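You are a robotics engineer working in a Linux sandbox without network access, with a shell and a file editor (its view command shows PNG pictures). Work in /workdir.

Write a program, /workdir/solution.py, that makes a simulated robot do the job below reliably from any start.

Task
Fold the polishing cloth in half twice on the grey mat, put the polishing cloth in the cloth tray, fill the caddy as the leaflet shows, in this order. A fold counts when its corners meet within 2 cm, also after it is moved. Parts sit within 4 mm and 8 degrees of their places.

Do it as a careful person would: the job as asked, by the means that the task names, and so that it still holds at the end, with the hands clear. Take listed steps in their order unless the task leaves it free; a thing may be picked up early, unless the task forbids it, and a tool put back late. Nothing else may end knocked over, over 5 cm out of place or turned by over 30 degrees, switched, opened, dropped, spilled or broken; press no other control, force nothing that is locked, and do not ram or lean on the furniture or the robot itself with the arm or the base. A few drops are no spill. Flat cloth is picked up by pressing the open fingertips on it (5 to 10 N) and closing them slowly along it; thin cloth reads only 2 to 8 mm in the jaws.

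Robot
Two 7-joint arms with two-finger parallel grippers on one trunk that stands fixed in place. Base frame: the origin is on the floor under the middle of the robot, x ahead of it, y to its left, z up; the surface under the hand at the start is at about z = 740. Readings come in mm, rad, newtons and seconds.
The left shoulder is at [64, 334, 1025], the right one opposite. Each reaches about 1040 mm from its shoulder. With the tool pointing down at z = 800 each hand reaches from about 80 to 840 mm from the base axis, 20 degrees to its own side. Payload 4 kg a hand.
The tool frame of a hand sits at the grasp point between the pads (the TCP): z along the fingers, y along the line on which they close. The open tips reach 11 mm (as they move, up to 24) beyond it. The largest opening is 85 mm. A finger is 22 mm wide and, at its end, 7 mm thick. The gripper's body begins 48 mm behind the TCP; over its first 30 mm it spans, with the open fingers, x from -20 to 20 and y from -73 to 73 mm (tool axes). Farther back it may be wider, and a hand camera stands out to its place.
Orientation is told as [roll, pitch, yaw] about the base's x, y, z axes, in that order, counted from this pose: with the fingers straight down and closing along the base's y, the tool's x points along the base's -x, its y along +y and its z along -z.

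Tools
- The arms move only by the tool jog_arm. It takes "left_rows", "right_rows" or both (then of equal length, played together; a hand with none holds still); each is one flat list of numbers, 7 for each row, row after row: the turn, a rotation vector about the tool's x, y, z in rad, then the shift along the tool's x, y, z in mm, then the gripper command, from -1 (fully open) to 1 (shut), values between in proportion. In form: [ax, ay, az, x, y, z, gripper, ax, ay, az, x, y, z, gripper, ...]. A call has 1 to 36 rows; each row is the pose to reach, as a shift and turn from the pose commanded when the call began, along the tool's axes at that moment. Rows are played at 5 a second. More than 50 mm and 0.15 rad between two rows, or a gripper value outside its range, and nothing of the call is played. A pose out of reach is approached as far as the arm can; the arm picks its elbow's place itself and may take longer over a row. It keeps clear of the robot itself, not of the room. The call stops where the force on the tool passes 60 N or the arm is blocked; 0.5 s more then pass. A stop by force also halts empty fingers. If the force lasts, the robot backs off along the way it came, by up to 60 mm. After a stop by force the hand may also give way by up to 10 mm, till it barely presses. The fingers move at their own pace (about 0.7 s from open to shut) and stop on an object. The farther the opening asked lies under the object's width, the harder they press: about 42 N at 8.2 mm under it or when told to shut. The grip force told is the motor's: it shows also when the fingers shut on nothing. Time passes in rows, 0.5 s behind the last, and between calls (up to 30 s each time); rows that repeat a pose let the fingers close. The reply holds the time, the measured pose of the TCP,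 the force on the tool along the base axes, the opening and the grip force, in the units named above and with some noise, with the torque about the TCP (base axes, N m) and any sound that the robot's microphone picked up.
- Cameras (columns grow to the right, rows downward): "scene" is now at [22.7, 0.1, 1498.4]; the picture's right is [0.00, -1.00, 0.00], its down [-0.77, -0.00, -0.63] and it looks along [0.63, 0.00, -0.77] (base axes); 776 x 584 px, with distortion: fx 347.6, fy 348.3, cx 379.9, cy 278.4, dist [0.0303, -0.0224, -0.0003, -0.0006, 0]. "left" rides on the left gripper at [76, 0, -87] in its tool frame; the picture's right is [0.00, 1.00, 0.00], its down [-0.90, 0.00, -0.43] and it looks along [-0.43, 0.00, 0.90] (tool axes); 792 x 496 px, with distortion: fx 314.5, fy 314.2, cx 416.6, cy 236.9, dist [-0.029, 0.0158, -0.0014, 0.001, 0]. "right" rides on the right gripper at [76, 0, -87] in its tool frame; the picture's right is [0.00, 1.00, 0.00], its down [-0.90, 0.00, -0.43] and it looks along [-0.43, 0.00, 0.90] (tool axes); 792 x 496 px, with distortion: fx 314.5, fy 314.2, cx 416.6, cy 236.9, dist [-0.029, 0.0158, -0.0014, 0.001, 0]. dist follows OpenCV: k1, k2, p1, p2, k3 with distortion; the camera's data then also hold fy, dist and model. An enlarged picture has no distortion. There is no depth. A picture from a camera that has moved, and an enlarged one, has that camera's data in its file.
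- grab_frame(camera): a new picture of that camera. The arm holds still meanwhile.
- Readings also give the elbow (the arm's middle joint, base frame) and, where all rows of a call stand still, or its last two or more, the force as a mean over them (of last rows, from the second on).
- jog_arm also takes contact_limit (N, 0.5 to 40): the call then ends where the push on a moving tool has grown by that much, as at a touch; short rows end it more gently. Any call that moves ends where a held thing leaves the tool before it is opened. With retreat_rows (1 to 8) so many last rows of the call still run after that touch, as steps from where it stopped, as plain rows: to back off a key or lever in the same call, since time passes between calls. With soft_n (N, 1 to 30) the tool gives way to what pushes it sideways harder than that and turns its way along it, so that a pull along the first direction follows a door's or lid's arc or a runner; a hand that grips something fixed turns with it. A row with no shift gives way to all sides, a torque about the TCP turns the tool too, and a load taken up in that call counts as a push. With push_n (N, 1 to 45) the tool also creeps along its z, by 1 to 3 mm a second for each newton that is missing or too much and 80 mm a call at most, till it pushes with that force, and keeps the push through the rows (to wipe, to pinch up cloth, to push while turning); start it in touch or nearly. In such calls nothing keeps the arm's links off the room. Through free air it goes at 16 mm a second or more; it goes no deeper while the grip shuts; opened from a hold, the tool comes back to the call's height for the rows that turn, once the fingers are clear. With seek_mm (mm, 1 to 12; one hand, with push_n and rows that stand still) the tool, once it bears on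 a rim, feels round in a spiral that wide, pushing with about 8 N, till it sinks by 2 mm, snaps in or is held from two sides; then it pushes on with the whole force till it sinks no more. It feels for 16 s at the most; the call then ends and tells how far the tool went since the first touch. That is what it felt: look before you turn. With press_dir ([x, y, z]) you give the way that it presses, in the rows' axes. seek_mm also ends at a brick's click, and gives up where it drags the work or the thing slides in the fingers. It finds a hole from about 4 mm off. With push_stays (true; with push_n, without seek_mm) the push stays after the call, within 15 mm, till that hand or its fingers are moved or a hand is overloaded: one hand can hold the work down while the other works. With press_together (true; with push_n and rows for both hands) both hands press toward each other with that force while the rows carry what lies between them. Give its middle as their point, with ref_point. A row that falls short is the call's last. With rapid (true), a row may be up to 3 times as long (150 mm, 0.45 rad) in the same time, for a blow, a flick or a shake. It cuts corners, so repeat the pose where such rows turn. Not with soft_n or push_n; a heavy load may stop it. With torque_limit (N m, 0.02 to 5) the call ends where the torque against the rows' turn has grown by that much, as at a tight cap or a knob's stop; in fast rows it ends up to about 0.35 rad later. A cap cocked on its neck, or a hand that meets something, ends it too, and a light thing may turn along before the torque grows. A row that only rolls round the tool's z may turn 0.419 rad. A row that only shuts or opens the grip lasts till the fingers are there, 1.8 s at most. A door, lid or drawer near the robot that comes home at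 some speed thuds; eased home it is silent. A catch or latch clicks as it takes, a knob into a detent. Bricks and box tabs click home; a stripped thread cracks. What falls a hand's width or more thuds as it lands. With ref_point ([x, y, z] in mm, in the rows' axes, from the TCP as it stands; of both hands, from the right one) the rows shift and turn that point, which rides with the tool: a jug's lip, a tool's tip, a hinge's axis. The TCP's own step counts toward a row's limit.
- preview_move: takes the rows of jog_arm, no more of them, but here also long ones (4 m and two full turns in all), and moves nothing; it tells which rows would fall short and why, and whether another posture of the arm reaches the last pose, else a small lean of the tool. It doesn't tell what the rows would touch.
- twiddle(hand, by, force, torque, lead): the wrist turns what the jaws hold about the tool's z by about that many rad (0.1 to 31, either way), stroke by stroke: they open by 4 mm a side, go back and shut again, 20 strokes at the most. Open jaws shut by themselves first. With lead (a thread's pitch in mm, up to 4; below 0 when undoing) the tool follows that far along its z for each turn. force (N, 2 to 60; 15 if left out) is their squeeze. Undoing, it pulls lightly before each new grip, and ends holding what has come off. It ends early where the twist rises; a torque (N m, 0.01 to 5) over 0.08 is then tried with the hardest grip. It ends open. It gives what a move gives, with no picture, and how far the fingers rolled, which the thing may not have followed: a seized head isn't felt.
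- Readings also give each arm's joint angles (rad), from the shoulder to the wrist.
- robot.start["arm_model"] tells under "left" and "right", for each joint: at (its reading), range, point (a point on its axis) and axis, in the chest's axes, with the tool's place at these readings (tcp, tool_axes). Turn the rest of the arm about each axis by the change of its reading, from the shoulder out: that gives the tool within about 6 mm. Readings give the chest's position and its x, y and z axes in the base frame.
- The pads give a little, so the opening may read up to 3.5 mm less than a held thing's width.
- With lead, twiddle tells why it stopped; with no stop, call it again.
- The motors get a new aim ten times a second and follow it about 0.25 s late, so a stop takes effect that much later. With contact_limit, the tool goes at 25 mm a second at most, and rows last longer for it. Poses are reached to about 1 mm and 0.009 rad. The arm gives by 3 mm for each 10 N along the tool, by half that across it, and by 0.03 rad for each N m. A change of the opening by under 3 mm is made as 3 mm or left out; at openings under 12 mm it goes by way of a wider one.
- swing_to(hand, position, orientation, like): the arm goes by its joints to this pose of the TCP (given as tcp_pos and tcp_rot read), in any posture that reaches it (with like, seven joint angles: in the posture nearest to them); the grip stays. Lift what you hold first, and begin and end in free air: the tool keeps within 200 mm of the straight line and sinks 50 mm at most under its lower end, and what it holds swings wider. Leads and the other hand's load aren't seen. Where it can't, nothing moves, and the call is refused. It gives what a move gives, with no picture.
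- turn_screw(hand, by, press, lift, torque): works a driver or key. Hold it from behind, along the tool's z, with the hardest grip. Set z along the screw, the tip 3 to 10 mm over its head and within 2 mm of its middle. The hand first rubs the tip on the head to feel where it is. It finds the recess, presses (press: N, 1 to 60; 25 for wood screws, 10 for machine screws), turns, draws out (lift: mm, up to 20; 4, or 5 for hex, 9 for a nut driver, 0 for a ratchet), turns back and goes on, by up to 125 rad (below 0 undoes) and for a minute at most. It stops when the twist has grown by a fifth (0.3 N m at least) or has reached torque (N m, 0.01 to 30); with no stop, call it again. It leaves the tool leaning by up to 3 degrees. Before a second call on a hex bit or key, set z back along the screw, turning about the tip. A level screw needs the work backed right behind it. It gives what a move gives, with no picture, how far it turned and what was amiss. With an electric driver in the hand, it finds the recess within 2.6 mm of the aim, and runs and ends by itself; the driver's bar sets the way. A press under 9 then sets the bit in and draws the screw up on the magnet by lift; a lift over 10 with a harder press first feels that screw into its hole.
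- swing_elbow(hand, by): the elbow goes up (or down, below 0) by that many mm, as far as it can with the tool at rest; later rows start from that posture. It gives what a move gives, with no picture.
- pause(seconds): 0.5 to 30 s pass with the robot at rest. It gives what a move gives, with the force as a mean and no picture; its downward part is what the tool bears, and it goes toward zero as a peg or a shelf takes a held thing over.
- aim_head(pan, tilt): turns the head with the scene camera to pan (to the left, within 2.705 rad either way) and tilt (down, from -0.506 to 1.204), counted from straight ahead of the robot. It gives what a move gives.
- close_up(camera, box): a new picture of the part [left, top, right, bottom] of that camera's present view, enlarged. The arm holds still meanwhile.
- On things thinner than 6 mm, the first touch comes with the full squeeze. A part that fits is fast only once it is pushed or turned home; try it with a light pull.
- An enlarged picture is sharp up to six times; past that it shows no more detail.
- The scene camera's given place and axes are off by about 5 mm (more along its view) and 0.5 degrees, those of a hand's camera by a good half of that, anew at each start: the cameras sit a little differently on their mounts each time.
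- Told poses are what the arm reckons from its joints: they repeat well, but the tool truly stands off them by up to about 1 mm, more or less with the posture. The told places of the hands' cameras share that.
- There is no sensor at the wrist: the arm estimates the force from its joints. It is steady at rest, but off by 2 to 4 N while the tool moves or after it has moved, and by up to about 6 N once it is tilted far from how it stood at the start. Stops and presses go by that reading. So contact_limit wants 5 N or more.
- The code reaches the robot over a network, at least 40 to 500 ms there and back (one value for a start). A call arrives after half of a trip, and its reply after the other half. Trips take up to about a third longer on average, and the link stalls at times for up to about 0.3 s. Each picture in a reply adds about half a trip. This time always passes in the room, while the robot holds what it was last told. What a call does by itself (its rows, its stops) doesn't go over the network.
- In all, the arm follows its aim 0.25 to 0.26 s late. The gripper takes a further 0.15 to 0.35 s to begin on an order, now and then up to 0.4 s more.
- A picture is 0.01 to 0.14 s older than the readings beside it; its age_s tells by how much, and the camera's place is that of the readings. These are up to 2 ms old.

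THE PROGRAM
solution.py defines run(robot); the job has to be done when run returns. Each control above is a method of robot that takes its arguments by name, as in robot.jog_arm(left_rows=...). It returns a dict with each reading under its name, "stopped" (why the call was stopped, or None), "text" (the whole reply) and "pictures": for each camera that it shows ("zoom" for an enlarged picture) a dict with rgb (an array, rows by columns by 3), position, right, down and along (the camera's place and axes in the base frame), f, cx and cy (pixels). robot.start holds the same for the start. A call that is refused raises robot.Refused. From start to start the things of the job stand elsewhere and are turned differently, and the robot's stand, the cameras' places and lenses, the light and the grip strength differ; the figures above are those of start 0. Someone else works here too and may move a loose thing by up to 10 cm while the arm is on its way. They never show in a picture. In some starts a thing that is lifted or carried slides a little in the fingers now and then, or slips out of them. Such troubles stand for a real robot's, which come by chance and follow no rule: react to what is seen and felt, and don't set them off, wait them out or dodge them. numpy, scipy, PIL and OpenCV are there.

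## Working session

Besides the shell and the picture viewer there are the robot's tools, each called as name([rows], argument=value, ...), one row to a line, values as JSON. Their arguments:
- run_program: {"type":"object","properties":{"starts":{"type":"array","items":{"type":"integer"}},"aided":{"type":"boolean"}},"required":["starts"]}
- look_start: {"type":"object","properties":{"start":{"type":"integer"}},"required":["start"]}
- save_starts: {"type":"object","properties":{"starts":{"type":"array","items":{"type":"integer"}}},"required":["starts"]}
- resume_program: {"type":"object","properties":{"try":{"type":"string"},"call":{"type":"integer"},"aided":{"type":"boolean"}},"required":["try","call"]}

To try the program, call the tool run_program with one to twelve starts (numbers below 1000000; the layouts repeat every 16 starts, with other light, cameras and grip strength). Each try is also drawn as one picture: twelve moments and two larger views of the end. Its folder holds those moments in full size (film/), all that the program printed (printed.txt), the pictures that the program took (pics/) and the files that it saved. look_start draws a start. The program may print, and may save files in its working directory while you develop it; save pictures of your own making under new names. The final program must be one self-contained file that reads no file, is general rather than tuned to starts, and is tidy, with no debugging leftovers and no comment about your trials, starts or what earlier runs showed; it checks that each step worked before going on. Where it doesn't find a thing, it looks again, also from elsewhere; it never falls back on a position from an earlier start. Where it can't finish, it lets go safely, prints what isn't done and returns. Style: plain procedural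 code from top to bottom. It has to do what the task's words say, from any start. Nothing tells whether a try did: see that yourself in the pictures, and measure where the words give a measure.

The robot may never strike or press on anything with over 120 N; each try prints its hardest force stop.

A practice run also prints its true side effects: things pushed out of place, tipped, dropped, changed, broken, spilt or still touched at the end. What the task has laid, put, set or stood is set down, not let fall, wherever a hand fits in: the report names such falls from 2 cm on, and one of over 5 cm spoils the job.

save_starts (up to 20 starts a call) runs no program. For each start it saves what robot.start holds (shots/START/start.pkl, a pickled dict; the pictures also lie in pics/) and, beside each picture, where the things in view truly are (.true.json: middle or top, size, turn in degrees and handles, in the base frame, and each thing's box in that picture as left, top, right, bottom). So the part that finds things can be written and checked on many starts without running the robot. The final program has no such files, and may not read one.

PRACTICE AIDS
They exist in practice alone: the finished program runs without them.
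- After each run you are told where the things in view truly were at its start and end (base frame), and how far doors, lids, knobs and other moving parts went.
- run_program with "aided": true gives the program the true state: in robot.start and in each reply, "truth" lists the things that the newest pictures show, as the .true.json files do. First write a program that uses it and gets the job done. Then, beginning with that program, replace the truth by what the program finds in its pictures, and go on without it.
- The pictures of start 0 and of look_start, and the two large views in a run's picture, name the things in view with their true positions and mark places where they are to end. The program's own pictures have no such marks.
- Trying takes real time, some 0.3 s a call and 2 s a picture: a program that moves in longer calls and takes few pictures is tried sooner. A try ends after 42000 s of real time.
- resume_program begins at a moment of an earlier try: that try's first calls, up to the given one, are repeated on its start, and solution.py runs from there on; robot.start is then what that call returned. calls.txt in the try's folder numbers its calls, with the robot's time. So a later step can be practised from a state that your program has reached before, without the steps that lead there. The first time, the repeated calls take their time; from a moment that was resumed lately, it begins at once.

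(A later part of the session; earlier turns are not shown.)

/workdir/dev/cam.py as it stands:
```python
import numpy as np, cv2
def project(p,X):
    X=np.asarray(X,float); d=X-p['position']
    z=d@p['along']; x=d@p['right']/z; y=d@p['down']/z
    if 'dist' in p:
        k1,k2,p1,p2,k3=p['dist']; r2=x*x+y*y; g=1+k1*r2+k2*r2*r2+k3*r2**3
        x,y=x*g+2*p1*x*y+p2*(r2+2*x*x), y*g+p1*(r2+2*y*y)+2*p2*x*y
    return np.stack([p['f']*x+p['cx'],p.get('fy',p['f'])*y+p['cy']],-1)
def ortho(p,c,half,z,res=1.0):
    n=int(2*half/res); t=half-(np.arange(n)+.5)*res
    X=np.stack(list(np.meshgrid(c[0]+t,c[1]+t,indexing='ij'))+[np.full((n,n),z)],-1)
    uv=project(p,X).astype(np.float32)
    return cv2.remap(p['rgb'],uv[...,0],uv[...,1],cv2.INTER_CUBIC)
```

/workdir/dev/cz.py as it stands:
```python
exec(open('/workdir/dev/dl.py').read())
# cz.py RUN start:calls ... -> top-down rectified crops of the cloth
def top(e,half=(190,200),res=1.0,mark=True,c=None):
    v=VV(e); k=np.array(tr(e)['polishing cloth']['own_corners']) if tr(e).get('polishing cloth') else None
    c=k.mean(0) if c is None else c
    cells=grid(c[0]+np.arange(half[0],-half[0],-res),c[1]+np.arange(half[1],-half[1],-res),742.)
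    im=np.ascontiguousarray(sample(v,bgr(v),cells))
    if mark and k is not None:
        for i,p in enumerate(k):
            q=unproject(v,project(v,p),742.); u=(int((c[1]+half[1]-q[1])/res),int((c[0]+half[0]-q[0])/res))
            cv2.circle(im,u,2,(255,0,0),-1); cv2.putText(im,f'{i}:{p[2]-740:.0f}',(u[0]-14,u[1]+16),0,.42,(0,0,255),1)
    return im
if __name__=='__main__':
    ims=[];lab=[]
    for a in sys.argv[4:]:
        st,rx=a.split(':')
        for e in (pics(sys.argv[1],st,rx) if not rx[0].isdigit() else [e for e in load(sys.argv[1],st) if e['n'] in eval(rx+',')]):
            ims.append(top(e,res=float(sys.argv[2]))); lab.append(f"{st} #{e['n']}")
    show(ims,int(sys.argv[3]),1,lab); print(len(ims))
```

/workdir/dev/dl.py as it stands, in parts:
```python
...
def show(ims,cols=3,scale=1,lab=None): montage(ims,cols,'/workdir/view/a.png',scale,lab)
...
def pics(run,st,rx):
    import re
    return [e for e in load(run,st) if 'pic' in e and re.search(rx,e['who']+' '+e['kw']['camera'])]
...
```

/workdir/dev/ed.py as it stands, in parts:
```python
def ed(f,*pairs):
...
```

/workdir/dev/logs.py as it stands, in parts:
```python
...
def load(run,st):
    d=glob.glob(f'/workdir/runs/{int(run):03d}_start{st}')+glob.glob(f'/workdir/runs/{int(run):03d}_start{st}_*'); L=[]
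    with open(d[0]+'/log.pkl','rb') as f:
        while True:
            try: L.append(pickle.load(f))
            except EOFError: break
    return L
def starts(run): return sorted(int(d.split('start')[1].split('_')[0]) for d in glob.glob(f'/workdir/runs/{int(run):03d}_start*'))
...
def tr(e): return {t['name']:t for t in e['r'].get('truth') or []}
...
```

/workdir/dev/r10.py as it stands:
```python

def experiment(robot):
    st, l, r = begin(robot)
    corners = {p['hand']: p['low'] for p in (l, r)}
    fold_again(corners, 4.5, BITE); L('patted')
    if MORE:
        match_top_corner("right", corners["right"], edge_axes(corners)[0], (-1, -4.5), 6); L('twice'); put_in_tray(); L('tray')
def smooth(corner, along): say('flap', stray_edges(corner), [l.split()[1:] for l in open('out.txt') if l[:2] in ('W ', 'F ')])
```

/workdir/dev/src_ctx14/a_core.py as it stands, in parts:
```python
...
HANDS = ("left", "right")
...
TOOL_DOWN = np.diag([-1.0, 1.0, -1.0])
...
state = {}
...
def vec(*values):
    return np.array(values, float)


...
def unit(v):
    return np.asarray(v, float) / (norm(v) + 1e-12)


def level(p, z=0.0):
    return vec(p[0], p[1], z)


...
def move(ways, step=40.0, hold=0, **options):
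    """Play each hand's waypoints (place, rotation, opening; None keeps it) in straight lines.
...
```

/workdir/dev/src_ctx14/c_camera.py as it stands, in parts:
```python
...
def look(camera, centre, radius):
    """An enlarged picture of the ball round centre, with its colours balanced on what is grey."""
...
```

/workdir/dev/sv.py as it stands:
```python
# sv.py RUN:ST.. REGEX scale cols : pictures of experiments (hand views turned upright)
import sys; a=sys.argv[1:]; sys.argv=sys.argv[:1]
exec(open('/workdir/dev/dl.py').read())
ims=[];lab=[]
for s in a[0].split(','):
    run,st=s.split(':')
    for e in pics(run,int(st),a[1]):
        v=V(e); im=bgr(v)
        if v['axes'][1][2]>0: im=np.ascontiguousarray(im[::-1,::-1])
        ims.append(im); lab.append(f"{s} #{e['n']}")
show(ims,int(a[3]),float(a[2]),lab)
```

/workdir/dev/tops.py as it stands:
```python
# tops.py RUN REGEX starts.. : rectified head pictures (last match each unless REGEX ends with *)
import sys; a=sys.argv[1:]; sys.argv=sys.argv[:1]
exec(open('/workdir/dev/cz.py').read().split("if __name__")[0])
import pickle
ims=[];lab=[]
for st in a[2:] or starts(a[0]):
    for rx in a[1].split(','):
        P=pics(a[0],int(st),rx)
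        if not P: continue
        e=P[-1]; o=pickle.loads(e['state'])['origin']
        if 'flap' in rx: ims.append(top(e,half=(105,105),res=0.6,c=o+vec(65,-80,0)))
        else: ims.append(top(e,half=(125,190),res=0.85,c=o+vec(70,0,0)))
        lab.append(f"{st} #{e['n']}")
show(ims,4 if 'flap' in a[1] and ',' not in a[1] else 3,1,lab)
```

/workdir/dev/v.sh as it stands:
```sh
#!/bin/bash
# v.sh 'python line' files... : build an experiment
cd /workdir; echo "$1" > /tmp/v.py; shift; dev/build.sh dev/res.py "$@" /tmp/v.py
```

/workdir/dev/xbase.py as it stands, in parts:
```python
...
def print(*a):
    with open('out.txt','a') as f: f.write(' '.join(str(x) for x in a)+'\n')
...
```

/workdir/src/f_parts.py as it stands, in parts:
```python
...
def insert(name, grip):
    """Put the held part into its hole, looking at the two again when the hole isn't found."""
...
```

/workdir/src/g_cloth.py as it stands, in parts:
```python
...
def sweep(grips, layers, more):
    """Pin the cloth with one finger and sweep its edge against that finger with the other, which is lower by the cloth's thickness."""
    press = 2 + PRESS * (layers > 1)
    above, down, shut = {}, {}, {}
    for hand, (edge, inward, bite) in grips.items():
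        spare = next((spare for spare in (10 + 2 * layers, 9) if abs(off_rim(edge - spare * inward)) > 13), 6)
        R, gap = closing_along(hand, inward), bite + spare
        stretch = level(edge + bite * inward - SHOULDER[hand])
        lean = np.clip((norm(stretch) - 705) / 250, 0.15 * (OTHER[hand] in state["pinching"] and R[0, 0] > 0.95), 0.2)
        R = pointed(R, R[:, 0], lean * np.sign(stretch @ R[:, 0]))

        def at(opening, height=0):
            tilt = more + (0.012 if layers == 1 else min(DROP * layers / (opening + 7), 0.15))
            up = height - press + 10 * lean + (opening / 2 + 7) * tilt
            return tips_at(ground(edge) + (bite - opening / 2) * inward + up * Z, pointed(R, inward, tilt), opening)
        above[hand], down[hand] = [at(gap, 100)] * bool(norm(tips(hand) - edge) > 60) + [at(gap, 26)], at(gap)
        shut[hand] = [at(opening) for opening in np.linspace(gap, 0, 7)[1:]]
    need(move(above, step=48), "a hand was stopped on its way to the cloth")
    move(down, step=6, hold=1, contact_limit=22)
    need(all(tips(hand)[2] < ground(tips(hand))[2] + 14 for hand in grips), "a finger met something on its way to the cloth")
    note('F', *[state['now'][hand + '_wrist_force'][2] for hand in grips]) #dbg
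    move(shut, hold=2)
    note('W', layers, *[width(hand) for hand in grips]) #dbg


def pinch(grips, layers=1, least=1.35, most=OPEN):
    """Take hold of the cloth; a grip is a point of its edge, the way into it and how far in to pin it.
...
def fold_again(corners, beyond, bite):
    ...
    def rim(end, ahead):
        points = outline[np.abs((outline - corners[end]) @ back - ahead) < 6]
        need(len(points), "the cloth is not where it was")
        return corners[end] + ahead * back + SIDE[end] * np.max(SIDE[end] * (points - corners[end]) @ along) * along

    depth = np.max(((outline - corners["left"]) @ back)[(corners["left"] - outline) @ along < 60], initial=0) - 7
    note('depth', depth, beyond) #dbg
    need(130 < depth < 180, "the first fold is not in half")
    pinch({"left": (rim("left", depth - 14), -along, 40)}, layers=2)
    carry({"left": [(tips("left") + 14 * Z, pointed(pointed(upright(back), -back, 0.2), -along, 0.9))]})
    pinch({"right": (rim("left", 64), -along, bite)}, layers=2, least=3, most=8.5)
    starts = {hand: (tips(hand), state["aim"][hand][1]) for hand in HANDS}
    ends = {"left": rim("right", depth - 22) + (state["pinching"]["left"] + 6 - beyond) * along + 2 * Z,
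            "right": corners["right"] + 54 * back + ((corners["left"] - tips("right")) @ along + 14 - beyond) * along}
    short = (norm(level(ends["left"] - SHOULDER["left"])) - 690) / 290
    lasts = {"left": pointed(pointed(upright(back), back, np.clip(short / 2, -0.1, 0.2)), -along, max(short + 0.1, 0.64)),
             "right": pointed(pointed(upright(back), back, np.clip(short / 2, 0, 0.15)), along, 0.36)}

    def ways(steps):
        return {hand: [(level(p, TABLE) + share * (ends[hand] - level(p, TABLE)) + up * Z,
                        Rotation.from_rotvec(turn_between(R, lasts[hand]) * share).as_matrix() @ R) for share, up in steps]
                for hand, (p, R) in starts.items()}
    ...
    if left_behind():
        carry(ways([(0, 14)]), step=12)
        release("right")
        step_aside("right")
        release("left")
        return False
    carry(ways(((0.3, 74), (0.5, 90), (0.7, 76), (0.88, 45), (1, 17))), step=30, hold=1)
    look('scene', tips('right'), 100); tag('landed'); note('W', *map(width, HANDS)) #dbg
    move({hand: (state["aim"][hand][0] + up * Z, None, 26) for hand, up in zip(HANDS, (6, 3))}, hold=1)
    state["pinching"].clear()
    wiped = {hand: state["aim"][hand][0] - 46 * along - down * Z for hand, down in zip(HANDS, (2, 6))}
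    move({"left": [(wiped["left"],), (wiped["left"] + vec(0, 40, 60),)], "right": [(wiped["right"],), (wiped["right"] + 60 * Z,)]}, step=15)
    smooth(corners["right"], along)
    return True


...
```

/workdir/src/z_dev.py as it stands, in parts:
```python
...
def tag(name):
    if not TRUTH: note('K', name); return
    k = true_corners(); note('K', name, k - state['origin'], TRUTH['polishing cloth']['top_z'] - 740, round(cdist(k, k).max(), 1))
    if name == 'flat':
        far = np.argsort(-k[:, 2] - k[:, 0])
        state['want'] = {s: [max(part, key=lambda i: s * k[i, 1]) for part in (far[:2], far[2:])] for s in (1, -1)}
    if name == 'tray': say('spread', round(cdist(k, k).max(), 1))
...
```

resume_program(try="042_start1390", call=89, aided=true)

```text
start 1390: the program ran to its end; ended at 206 s after 19 calls; force stops 0; side effects: none; picture: runs/054_start1390/film.png
truly, at the start (base frame, mm): polishing cloth middle [563.0, -33.0, 759.0], its own corners [[649.0, -15.0, 743.0], [618.0, -108.0, 742.0], [484.0, -33.0, 741.0], [527.0, 87.0, 741.0]], 28% lying open; grey mat top [698.0, -85.0, 740.0], turned -90.0 degrees; tray top [568.0, 250.0, 744.0], turned -90.0 degrees; four-hole caddy middle [666.0, -343.0, 754.0], turned 112.0 degrees; cleaner bottle middle [579.0, -508.0, 796.0], turned 113.0 degrees; dust blower middle [503.0, -362.0, 804.0], turned 32.0 degrees; swab tube middle [458.0, -501.0, 782.0], turned 83.0 degrees; lens brush middle [427.0, -301.0, 748.0], turned 107.0 degrees; cloth tray middle [568.0, 250.0, 751.0], turned -90.0 degrees
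truly, at the end (base frame, mm): polishing cloth middle [483.0, -157.0, 747.0], its own corners [[427.0, -195.0, 772.0], [417.0, -231.0, 747.0], [416.0, -227.0, 741.0], [428.0, -190.0, 780.0]], 24% lying open; grey mat top [698.0, -85.0, 740.0], turned -90.0 degrees; tray top [568.0, 250.0, 744.0], turned -90.0 degrees; four-hole caddy middle [666.0, -343.0, 754.0], turned 112.0 degrees; cleaner bottle middle [579.0, -508.0, 796.0], turned 113.0 degrees; dust blower middle [503.0, -362.0, 804.0], turned 32.0 degrees; swab tube middle [458.0, -501.0, 782.0], turned 83.0 degrees; lens brush middle [392.0, -363.0, 748.0], turned 90.0 degrees; cloth tray middle [568.0, 250.0, 751.0], turned -90.0 degrees; scrap tray middle [638.0, 480.0, 754.0], turned -90.0 degrees
flap 318 [['7.90'], ['2', '4.00'], ['3.00'], ['2', '4.30'], ['2.90', '4.30']]
patted [[1, -4, 6], [11, 32, 31], [12, 37, 39]] 55.1 K -9
```

```bash
cd /workdir; grep '^K' runs/054*/out.txt; python3 dev/sv.py 054:1390 '^(stray.*|fold_again<experiment) scene' 0.7 3
```

```text
K lifted [[16,103,50],[15,-160,7],[14,-156,2],[17,112,43]] 58.00 274.40
K landed [[22,-101,29],[15,-160,7],[14,-156,2],[22,-85,27]] 36.00 77.90
K flap [[25,-124,32],[15,-160,7],[14,-156,1],[26,-119,40]] 40.00 55.10
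```

View /workdir/view/a.png

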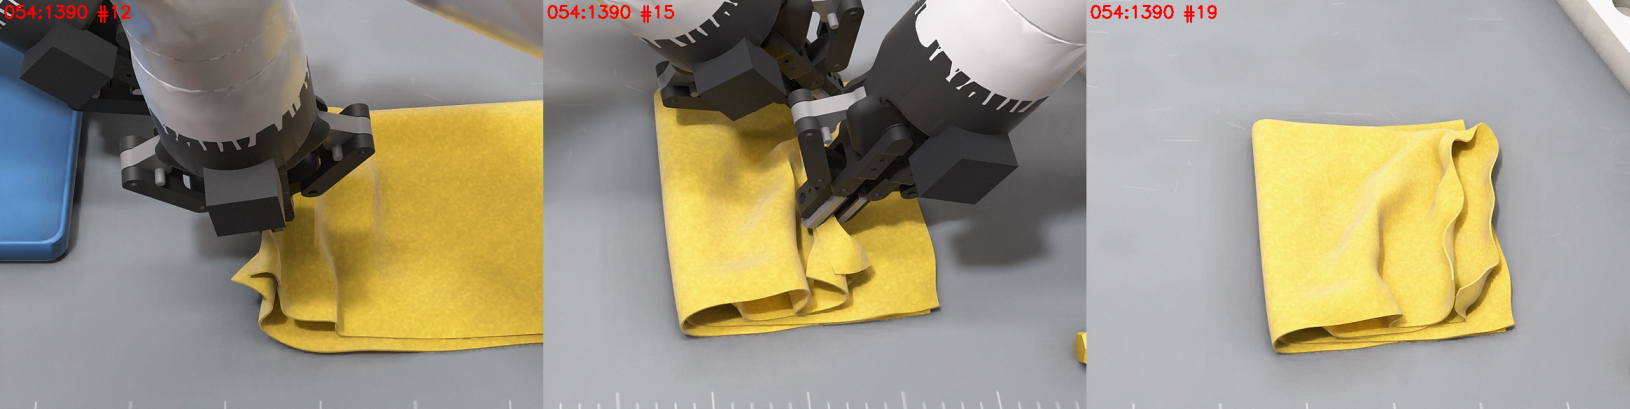

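```bash
cd /workdir && python3 dev/tops.py 042 has_flap; for s in 1377 1379 1380 1381 1382 1384 1385 1387 1388 1390; do python3 - <<E
import sys; sys.path.insert(0,'dev')
from logs import load,tr
import numpy as np
for e in load('042',$s):
    if 'has_flap' in e['who']:
        k=np.array(tr(e)['polishing cloth']['own_corners']); k=k[np.argsort(k[:,2])]; print($s,(k[1:]-k[0]).astype(int).tolist())
E
done
```

```text
1377 [[-1, 8, 11], [2, 8, 17], [9, -1, 20]]
1379 [[1, -13, 1], [1, 1, 2], [15, -9, 11]]
1380 [[2, -1, 11], [6, -4, 17], [6, 6, 20]]
1381 [[5, 4, 10], [9, -6, 19], [8, -1, 21]]
1382 [[0, 15, 11], [16, -5, 20], [3, -1, 22]]
1384 [[4, 4, 6], [15, -5, 24], [9, -1, 24]]
1385 [[-10, 32, 0], [-10, 44, 12], [33, 55, 34]]
1387 [[24, -17, 1], [9, -11, 19], [15, -6, 30]]
1388 [[17, -17, 7], [6, 8, 8], [30, 12, 35]]
1390 [[9, -34, 1], [40, 64, 4], [0, -6, 5]]
```

View /workdir/view/a.png

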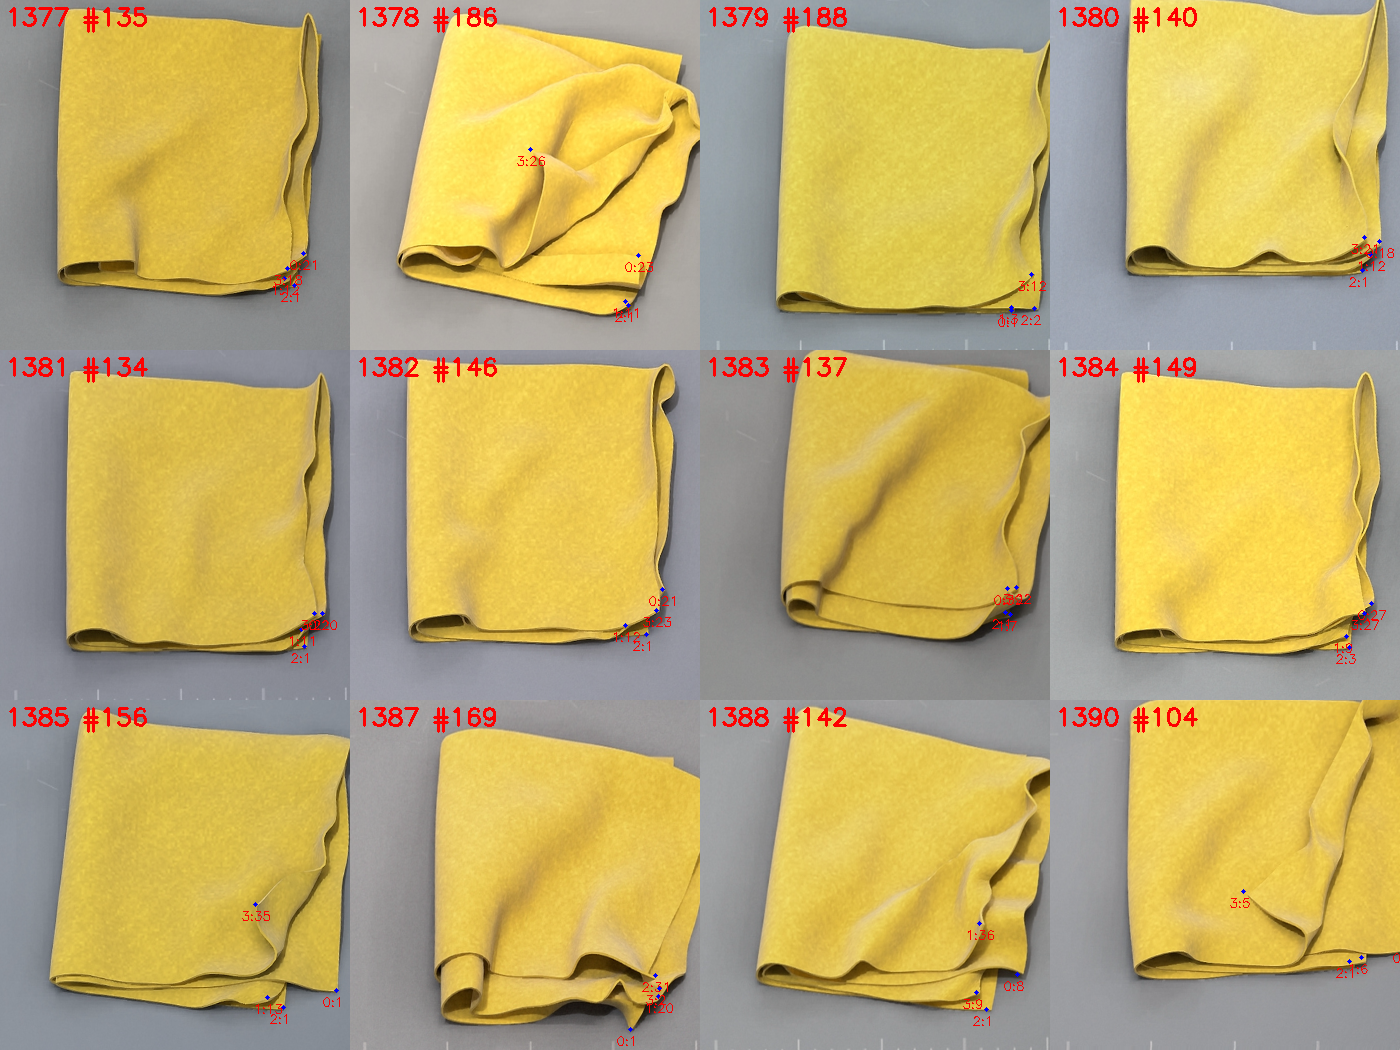

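```bash
cd /workdir && cat > /tmp/fl.py <<'E'
import sys; sys.argv=sys.argv[:1]
exec(open('/workdir/dev/cz.py').read().split("if __name__")[0])
import pickle,re
ims=[];lab=[]
for run in ('039','042'):
  for st in starts(run):
    W=[];n=0
    for l in open(f'/workdir/runs/{run}_start{st}/out.txt'):
        if l.startswith('#'): n=int(l.split()[0][1:]); h=l.split('|')[1][0] if '|' in l else ''
        elif l.startswith('W 2'): W.append((n,h,l.split()[2]))
    for e in pics(run,st,'has_flap')[:1]:
        o=pickle.loads(e['state'])['origin']; w=[x for x in W if x[0]<e['n']]
        s=f"{st} L{[x[2] for x in w if x[1]=='l'][-1]} R{[x[2] for x in w if x[1]=='r'][-1]} x{o[0]:.0f}"
        if run=='039': ims.append(top(e,half=(110,115),res=0.7,c=o+vec(70,-90,0))); lab.append(s)
        else: print(s)
show(ims,4,1,lab)
E
python3 /tmp/fl.py; sed -n '/^def fold_again/,/^def /p' dev/src_ctx14/g_cloth.py | tail -16
```

```text
1377 L5.90 R5.30 x395
1378 L3.50 R10.50 x395
1379 L6.00 R4.40 x453
1380 L10.90 R7.10 x503
1381 L6.40 R4.40 x453
1382 L6.70 R3.90 x395
1383 L8.00 R3.60 x395
1384 L9.30 R4.10 x370
1385 L4.10 R3.60 x395
1387 L6.00 R3.60 x453
1388 L2.90 R3.10 x452
1390 L4.70 R4.30 x402
    look("right", tips("right"), 75); tag('gripped') #dbg
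    carry({hand: way[:1] for hand, way in ways.items()}, step=30); ways = {hand: way[1:] for hand, way in ways.items()} #dbg
    look("right", tips("right"), 95); look("scene", tips("right"), 110); tag('raised') #dbg
    carry(ways, step=30, hold=1)
    move({hand: (state["aim"][hand][0] + 3 * Z, None, 26) for hand in HANDS}, hold=1)
    state["pinching"].clear()
    wiped = {hand: state["aim"][hand][0] - 46 * along - 6 * Z for hand in HANDS}
    move({"left": [(wiped["left"],), (wiped["left"] + vec(0, 40, 60),)], "right": [(wiped["right"],), (wiped["right"] + 60 * Z,)]}, step=15)
    step_aside(*HANDS)
    need(not has_flap(corners["right"]), "a layer of the cloth flipped over")
    for ahead in (places["right"], 14):
        pat({"right": (corners["right"] + ahead * back, along)}, 4)
    return along


def match_top_corner(hand, corner, along):
```

View /workdir/view/a.png

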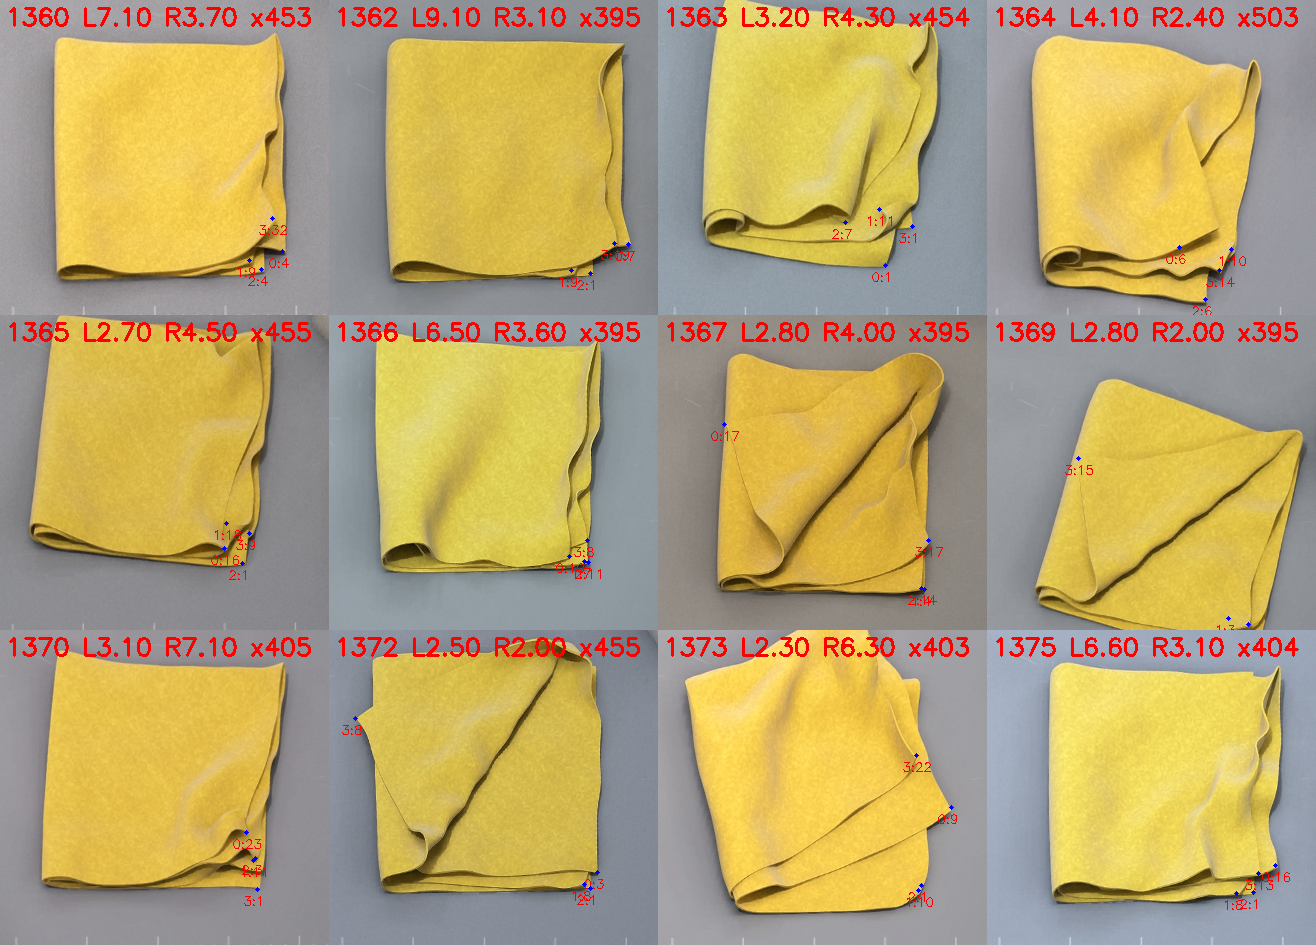

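```bash
cd /workdir; python3 - <<'E'
exec(open('dev/ed.py').read())
ed('g_cloth.py',
'pinch({"left": (rim("left", depth - 14), -along, 40)}, layers=2)','pinch({"left": (rim("left", depth - 14), -along, 44)}, layers=2, least=5.2)',
'(state["pinching"]["left"] + 6 - beyond)','(46 - beyond)',
'@ along + 14 - beyond)','@ along + 13 - beyond)',
'''    move({hand: (state["aim"][hand][0] + up * Z, None, 26) for hand, up in zip(HANDS, (6, 3))}, hold=1)''','''    move({hand: (state["aim"][hand][0] + 3 * Z, None, 26) for hand in HANDS}, hold=1)''',
'''46 * along - down * Z for hand, down in zip(HANDS, (2, 6))}''','''46 * along - 6 * Z for hand in HANDS}''')
E
dev/v.sh "MORE, BITE, DROP, PRESS = False, 41, 1.2, 1.1" dev/rb.py dev/r10.py
```

```text
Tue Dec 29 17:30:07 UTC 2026
```

resume_program(try="042_start1390", call=89, aided=true)

```text
start 1390: the program ran to its end; ended at 226 s after 31 calls; force stops 0; side effects: none; picture: runs/055_start1390/film.png
truly, at the start (base frame, mm): polishing cloth middle [563.0, -33.0, 759.0], its own corners [[649.0, -15.0, 743.0], [618.0, -108.0, 742.0], [484.0, -33.0, 741.0], [527.0, 87.0, 741.0]], 28% lying open; grey mat top [698.0, -85.0, 740.0], turned -90.0 degrees; tray top [568.0, 250.0, 744.0], turned -90.0 degrees; four-hole caddy middle [666.0, -343.0, 754.0], turned 112.0 degrees; cleaner bottle middle [579.0, -508.0, 796.0], turned 113.0 degrees; dust blower middle [503.0, -362.0, 804.0], turned 32.0 degrees; swab tube middle [458.0, -501.0, 782.0], turned 83.0 degrees; lens brush middle [427.0, -301.0, 748.0], turned 107.0 degrees; cloth tray middle [568.0, 250.0, 751.0], turned -90.0 degrees
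truly, at the end (base frame, mm): polishing cloth middle [487.0, -157.0, 747.0], its own corners [[434.0, -237.0, 753.0], [418.0, -231.0, 748.0], [416.0, -227.0, 742.0], [506.0, -104.0, 762.0]], 24% lying open; grey mat top [698.0, -85.0, 740.0], turned -90.0 degrees; tray top [568.0, 250.0, 744.0], turned -90.0 degrees; four-hole caddy middle [666.0, -343.0, 754.0], turned 112.0 degrees; cleaner bottle middle [579.0, -508.0, 796.0], turned 113.0 degrees; dust blower middle [503.0, -362.0, 804.0], turned 32.0 degrees; swab tube middle [458.0, -501.0, 782.0], turned 83.0 degrees; lens brush middle [392.0, -363.0, 748.0], turned 90.0 degrees; cloth tray middle [568.0, 250.0, 751.0], turned -90.0 degrees; scrap tray middle [638.0, 480.0, 754.0], turned -90.0 degrees
flap 960 [['6.50'], ['2', '3.20'], ['6.30'], ['2', '10.80'], ['1.90'], ['2', '2.90'], ['2.10'], ['2', '2.90'], ['1.70'], ['2', '2.50'], ['9.70', '2.50']]
patted [[2, -4, 6], [18, -10, 11], [90, 123, 20]] 155.1 K -137
```

```bash
cd /workdir; grep '^K' runs/055*/out.txt; python3 dev/sv.py 055:1390 '^(stray.*|fold_again<experiment) scene' 0.7 3
```

```text
K lifted [[46,102,55],[16,-160,7],[14,-156,2],[14,126,1]] 55.00 286.10
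K landed [[54,-89,37],[16,-160,7],[14,-156,2],[126,-25,43]] 57.00 177.80
K flap [[32,-166,13],[16,-160,8],[14,-156,2],[104,-33,22]] 32.00 155.10
```

View /workdir/view/a.png

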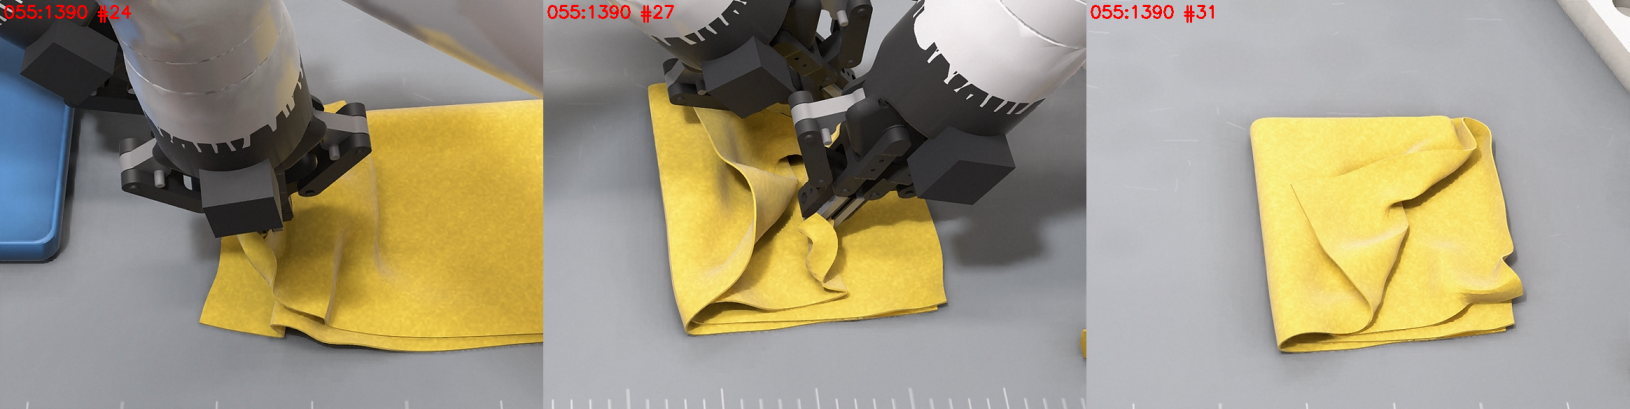

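```bash
cd /workdir; python3 - <<'E'
exec(open('dev/ed.py').read())
ed('g_cloth.py',
'move(down, step=6, hold=1, contact_limit=22)','move(down, step=6, hold=1, contact_limit=22 + 8 * (layers > 1))',
'''    pinch({"right": (rim("left", 64)''','''    look('scene', rim('left', 70), 90); tag('left') #dbg\n    pinch({"right": (rim("left", 64)''')
E
dev/v.sh "MORE, BITE, DROP, PRESS = False, 42, 1.55, 3.5" dev/rb.py dev/r10.py
```

```text
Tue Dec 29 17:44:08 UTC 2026
```

resume_program(try="042_start1390", call=89, aided=true)

```text
start 1390: the program ran to its end; ended at 220 s after 28 calls; force stops 0; side effects: none; picture: runs/056_start1390/film.png
truly, at the start (base frame, mm): polishing cloth middle [563.0, -33.0, 759.0], its own corners [[649.0, -15.0, 743.0], [618.0, -108.0, 742.0], [484.0, -33.0, 741.0], [527.0, 87.0, 741.0]], 28% lying open; grey mat top [698.0, -85.0, 740.0], turned -90.0 degrees; tray top [568.0, 250.0, 744.0], turned -90.0 degrees; four-hole caddy middle [666.0, -343.0, 754.0], turned 112.0 degrees; cleaner bottle middle [579.0, -508.0, 796.0], turned 113.0 degrees; dust blower middle [503.0, -362.0, 804.0], turned 32.0 degrees; swab tube middle [458.0, -501.0, 782.0], turned 83.0 degrees; lens brush middle [427.0, -301.0, 748.0], turned 107.0 degrees; cloth tray middle [568.0, 250.0, 751.0], turned -90.0 degrees
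truly, at the end (base frame, mm): polishing cloth middle [486.0, -161.0, 746.0], its own corners [[432.0, -222.0, 771.0], [414.0, -228.0, 746.0], [416.0, -227.0, 741.0], [458.0, -202.0, 771.0]], 24% lying open; grey mat top [698.0, -85.0, 740.0], turned -90.0 degrees; tray top [568.0, 250.0, 744.0], turned -90.0 degrees; four-hole caddy middle [666.0, -343.0, 754.0], turned 112.0 degrees; cleaner bottle middle [579.0, -508.0, 796.0], turned 113.0 degrees; dust blower middle [503.0, -362.0, 804.0], turned 32.0 degrees; swab tube middle [458.0, -501.0, 782.0], turned 83.0 degrees; lens brush middle [392.0, -363.0, 748.0], turned 90.0 degrees; cloth tray middle [568.0, 250.0, 751.0], turned -90.0 degrees; scrap tray middle [638.0, 480.0, 754.0], turned -90.0 degrees
flap 55 [['8.50'], ['2', '3.20'], ['8.20'], ['2', '4.00'], ['8.30'], ['2', '4.30'], ['6.00'], ['2', '4.00'], ['2.50', '3.60']]
patted [[-2, -1, 5], [16, 5, 30], [42, 25, 30]] 57.3 K -21
```

```bash
cd /workdir; grep '^K' runs/056*/out.txt; python3 dev/sv.py 056:1390 '^(stray.*|fold_again<experiment) scene' 0.6 4
```

```text
K left [[19,148,2],[16,-162,7],[14,-156,2],[23,153,1]] 34.00 315.10
K lifted [[31,106,41],[12,-156,6],[14,-156,1],[38,101,27]] 57.00 265.60
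K landed [[36,-97,26],[12,-157,6],[14,-156,1],[46,-89,23]] 37.00 77.90
K flap [[30,-151,31],[12,-157,6],[14,-156,1],[56,-131,31]] 31.00 57.30
```

View /workdir/view/a.png

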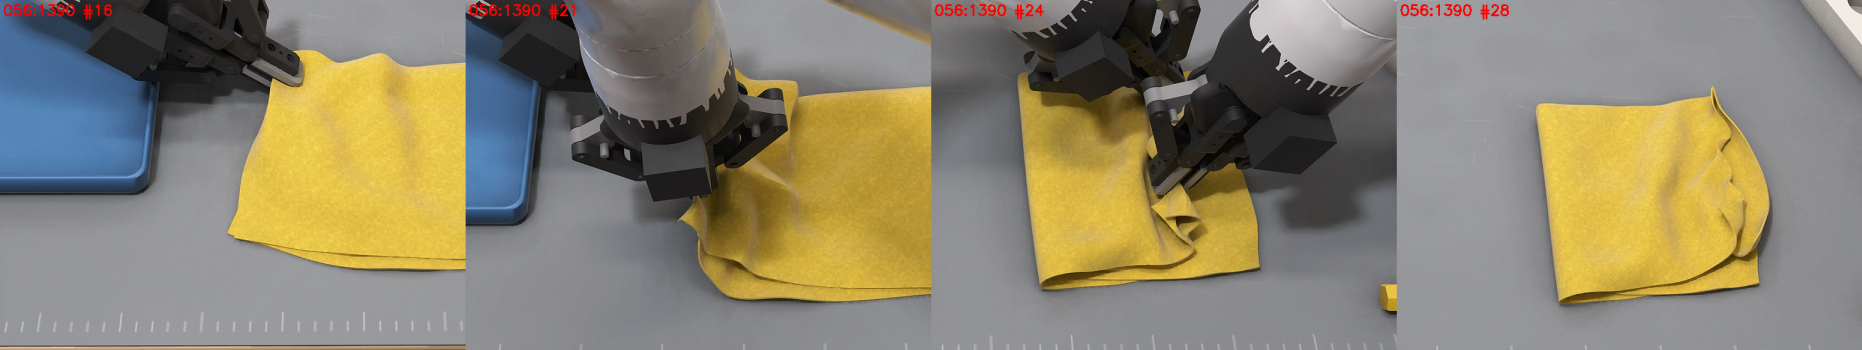

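```bash
cd /workdir; cat > /tmp/dw.py <<'E'
import sys; sys.argv=sys.argv[:1]
exec(open('/workdir/dev/cz.py').read().split("if __name__")[0])
import pickle,re
rows=[];ims=[];lab=[]
for run in ('028','039','042'):
  for st in starts(run):
    L=load(run,st); txt=open(f'/workdir/runs/{run}_start{st}/out.txt').read()
    D=re.findall(r'^depth (\S+)',txt,re.M)
    P=[i for i,e in enumerate(L) if 'cloth_outline<fold_again' in e['who']]
    for j,i in enumerate(P):
        S=[e for e in L[i+1:i+5] if 'sweep' in e['who'] and 'left_rows' in e['kw']]
        if len(S)<3: continue
        k=np.array(tr(L[i])['polishing cloth']['own_corners']); k=k[np.argsort(-k[:,1])]; l=k[:2][np.argsort(k[:2,2])]; r=k[2:][np.argsort(k[2:,2])]
        along=unit(level(l[0]-r[0])); back=np.cross(along,Z); d=S[1]['r']; p=np.array(S[2]['r']['left_tcp_pos'])
        R=Rotation.from_euler('xyz',S[2]['r']['left_tcp_rot']).as_matrix()@TOOL_DOWN; t=p+24*R[:,2]
        crease=l.mean(0)
        rows.append((S[2]['r']['left_gripper_width'],run,st,D[j] if j<len(D) else '',round((t-crease)@back),round((l[0]-t)@along),round((l[1]-t)@along),d['left_wrist_force'][2],round(t[2]-740,1),round(R[0,2],2),round(along[0],2),round(tr(L[i])['polishing cloth']['top_z']-740)))
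for r in sorted(rows): print(*r)
E
python3 /tmp/dw.py
```

```text
2.1 039 1366 144.87 133 25 31 6.6 1.8 -0.0 0.16 17
2.3 039 1373 155.69 134 38 35 5.8 2.8 0.01 -0.1 19
2.4 039 1367 152.17 139 30 24 4.9 1.7 0.01 -0.05 13
2.5 039 1369 134.49 121 36 1 4.9 2.1 0.01 -0.17 15
2.5 039 1372 151.48 139 32 32 4.1 1.9 0.01 -0.04 9
2.7 039 1365 149.36 130 30 19 4.1 1.5 0.01 -0.08 17
2.8 039 1367 144.91 133 31 34 4.4 1.7 0.0 0.01 15
2.8 039 1369 150.21 137 39 44 4.1 2.1 0.0 0.07 16
2.9 042 1388 148.83 136 41 37 4.4 3.1 -0.0 0.14 21
3.1 028 1345 148.97 137 42 30 6.0 1.5 0.01 0.01 17
3.1 039 1370 146.48 135 33 23 9.4 1.6 0.01 0.0 17
3.2 028 1349 150.77 136 23 38 6.8 1.6 -0.01 0.21 20
3.2 039 1363 150.09 132 26 18 3.5 1.8 0.01 0.01 18
3.3 028 1348 144.29 133 33 16 7.5 1.5 0.0 0.05 11
3.3 039 1373 142.29 134 27 29 5.9 1.8 0.0 0.05 15
3.5 042 1378 132.52 107 33 26 2.9 1.5 -0.0 0.17 17
3.6 028 1349 136.16 119 33 18 6.0 1.6 -0.0 0.09 18
3.6 039 1367 147.44 133 27 35 6.6 1.5 0.01 -0.17 17
3.6 039 1369 157.44 133 31 14 6.3 2.2 -0.0 0.27 16
3.7 028 1355 152.54 141 40 28 6.1 1.7 0.0 -0.04 16
3.9 039 1372 152.14 141 28 26 5.7 1.7 0.01 -0.09 15
4.1 039 1364 148.26 134 20 27 5.8 1.8 0.0 -0.03 17
4.1 042 1385 148.05 138 30 29 4.2 1.0 0.0 -0.0 17
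4.7 042 1390 147.04 133 43 36 7.5 1.3 0.01 -0.08 11
4.8 028 1347 151.29 137 38 32 6.6 1.5 -0.0 0.07 18
4.9 028 1344 148.51 139 36 32 3.7 1.9 0.01 -0.03 11
5.0 039 1363 149.88 138 34 31 4.5 1.7 0.01 -0.07 15
5.2 028 1359 151.05 140 35 32 8.0 1.6 0.0 0.02 11
5.9 042 1377 149.49 132 39 41 3.5 1.4 0.01 -0.0 16
6.0 042 1379 143.12 130 37 36 3.8 1.6 -0.0 0.02 16
6.0 042 1387 144.27 130 33 21 6.3 1.8 0.0 0.08 17
6.1 028 1357 146.91 133 45 35 3.8 1.0 0.0 0.03 19
6.4 028 1352 149.88 137 39 32 5.3 1.4 0.01 0.03 12
6.4 042 1381 148.27 136 39 32 4.1 1.5 0.01 -0.0 11
6.5 039 1366 145.69 132 32 28 5.5 1.6 0.0 -0.03 23
6.6 039 1375 145.44 135 40 40 8.4 1.5 0.0 -0.04 12
6.7 042 1382 144.25 131 42 40 4.6 2.6 0.0 -0.01 16
7.1 039 1360 146.97 134 38 34 2.4 1.2 0.01 -0.05 12
8.0 042 1383 136.15 120 39 27 4.0 1.5 0.01 -0.02 16
8.3 028 1354 148.39 138 40 21 4.1 1.5 0.0 0.04 18
8.8 039 1367 157.41 132 24 20 3.2 1.7 0.01 0.02 17
9.1 039 1362 148.92 131 37 39 7.8 1.1 0.01 -0.02 12
9.3 042 1384 148.98 135 41 38 6.6 2.1 0.01 -0.01 12
10.9 028 1346 149.53 138 36 20 3.2 1.3 0.0 0.04 16
10.9 042 1380 152.47 141 40 33 5.6 1.7 0.01 -0.01 12
11.6 042 1379 148.86 138 36 40 4.5 1.5 0.0 -0.03 18
12.1 028 1358 148.20 135 33 22 5.5 1.2 0.0 0.04 16
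```

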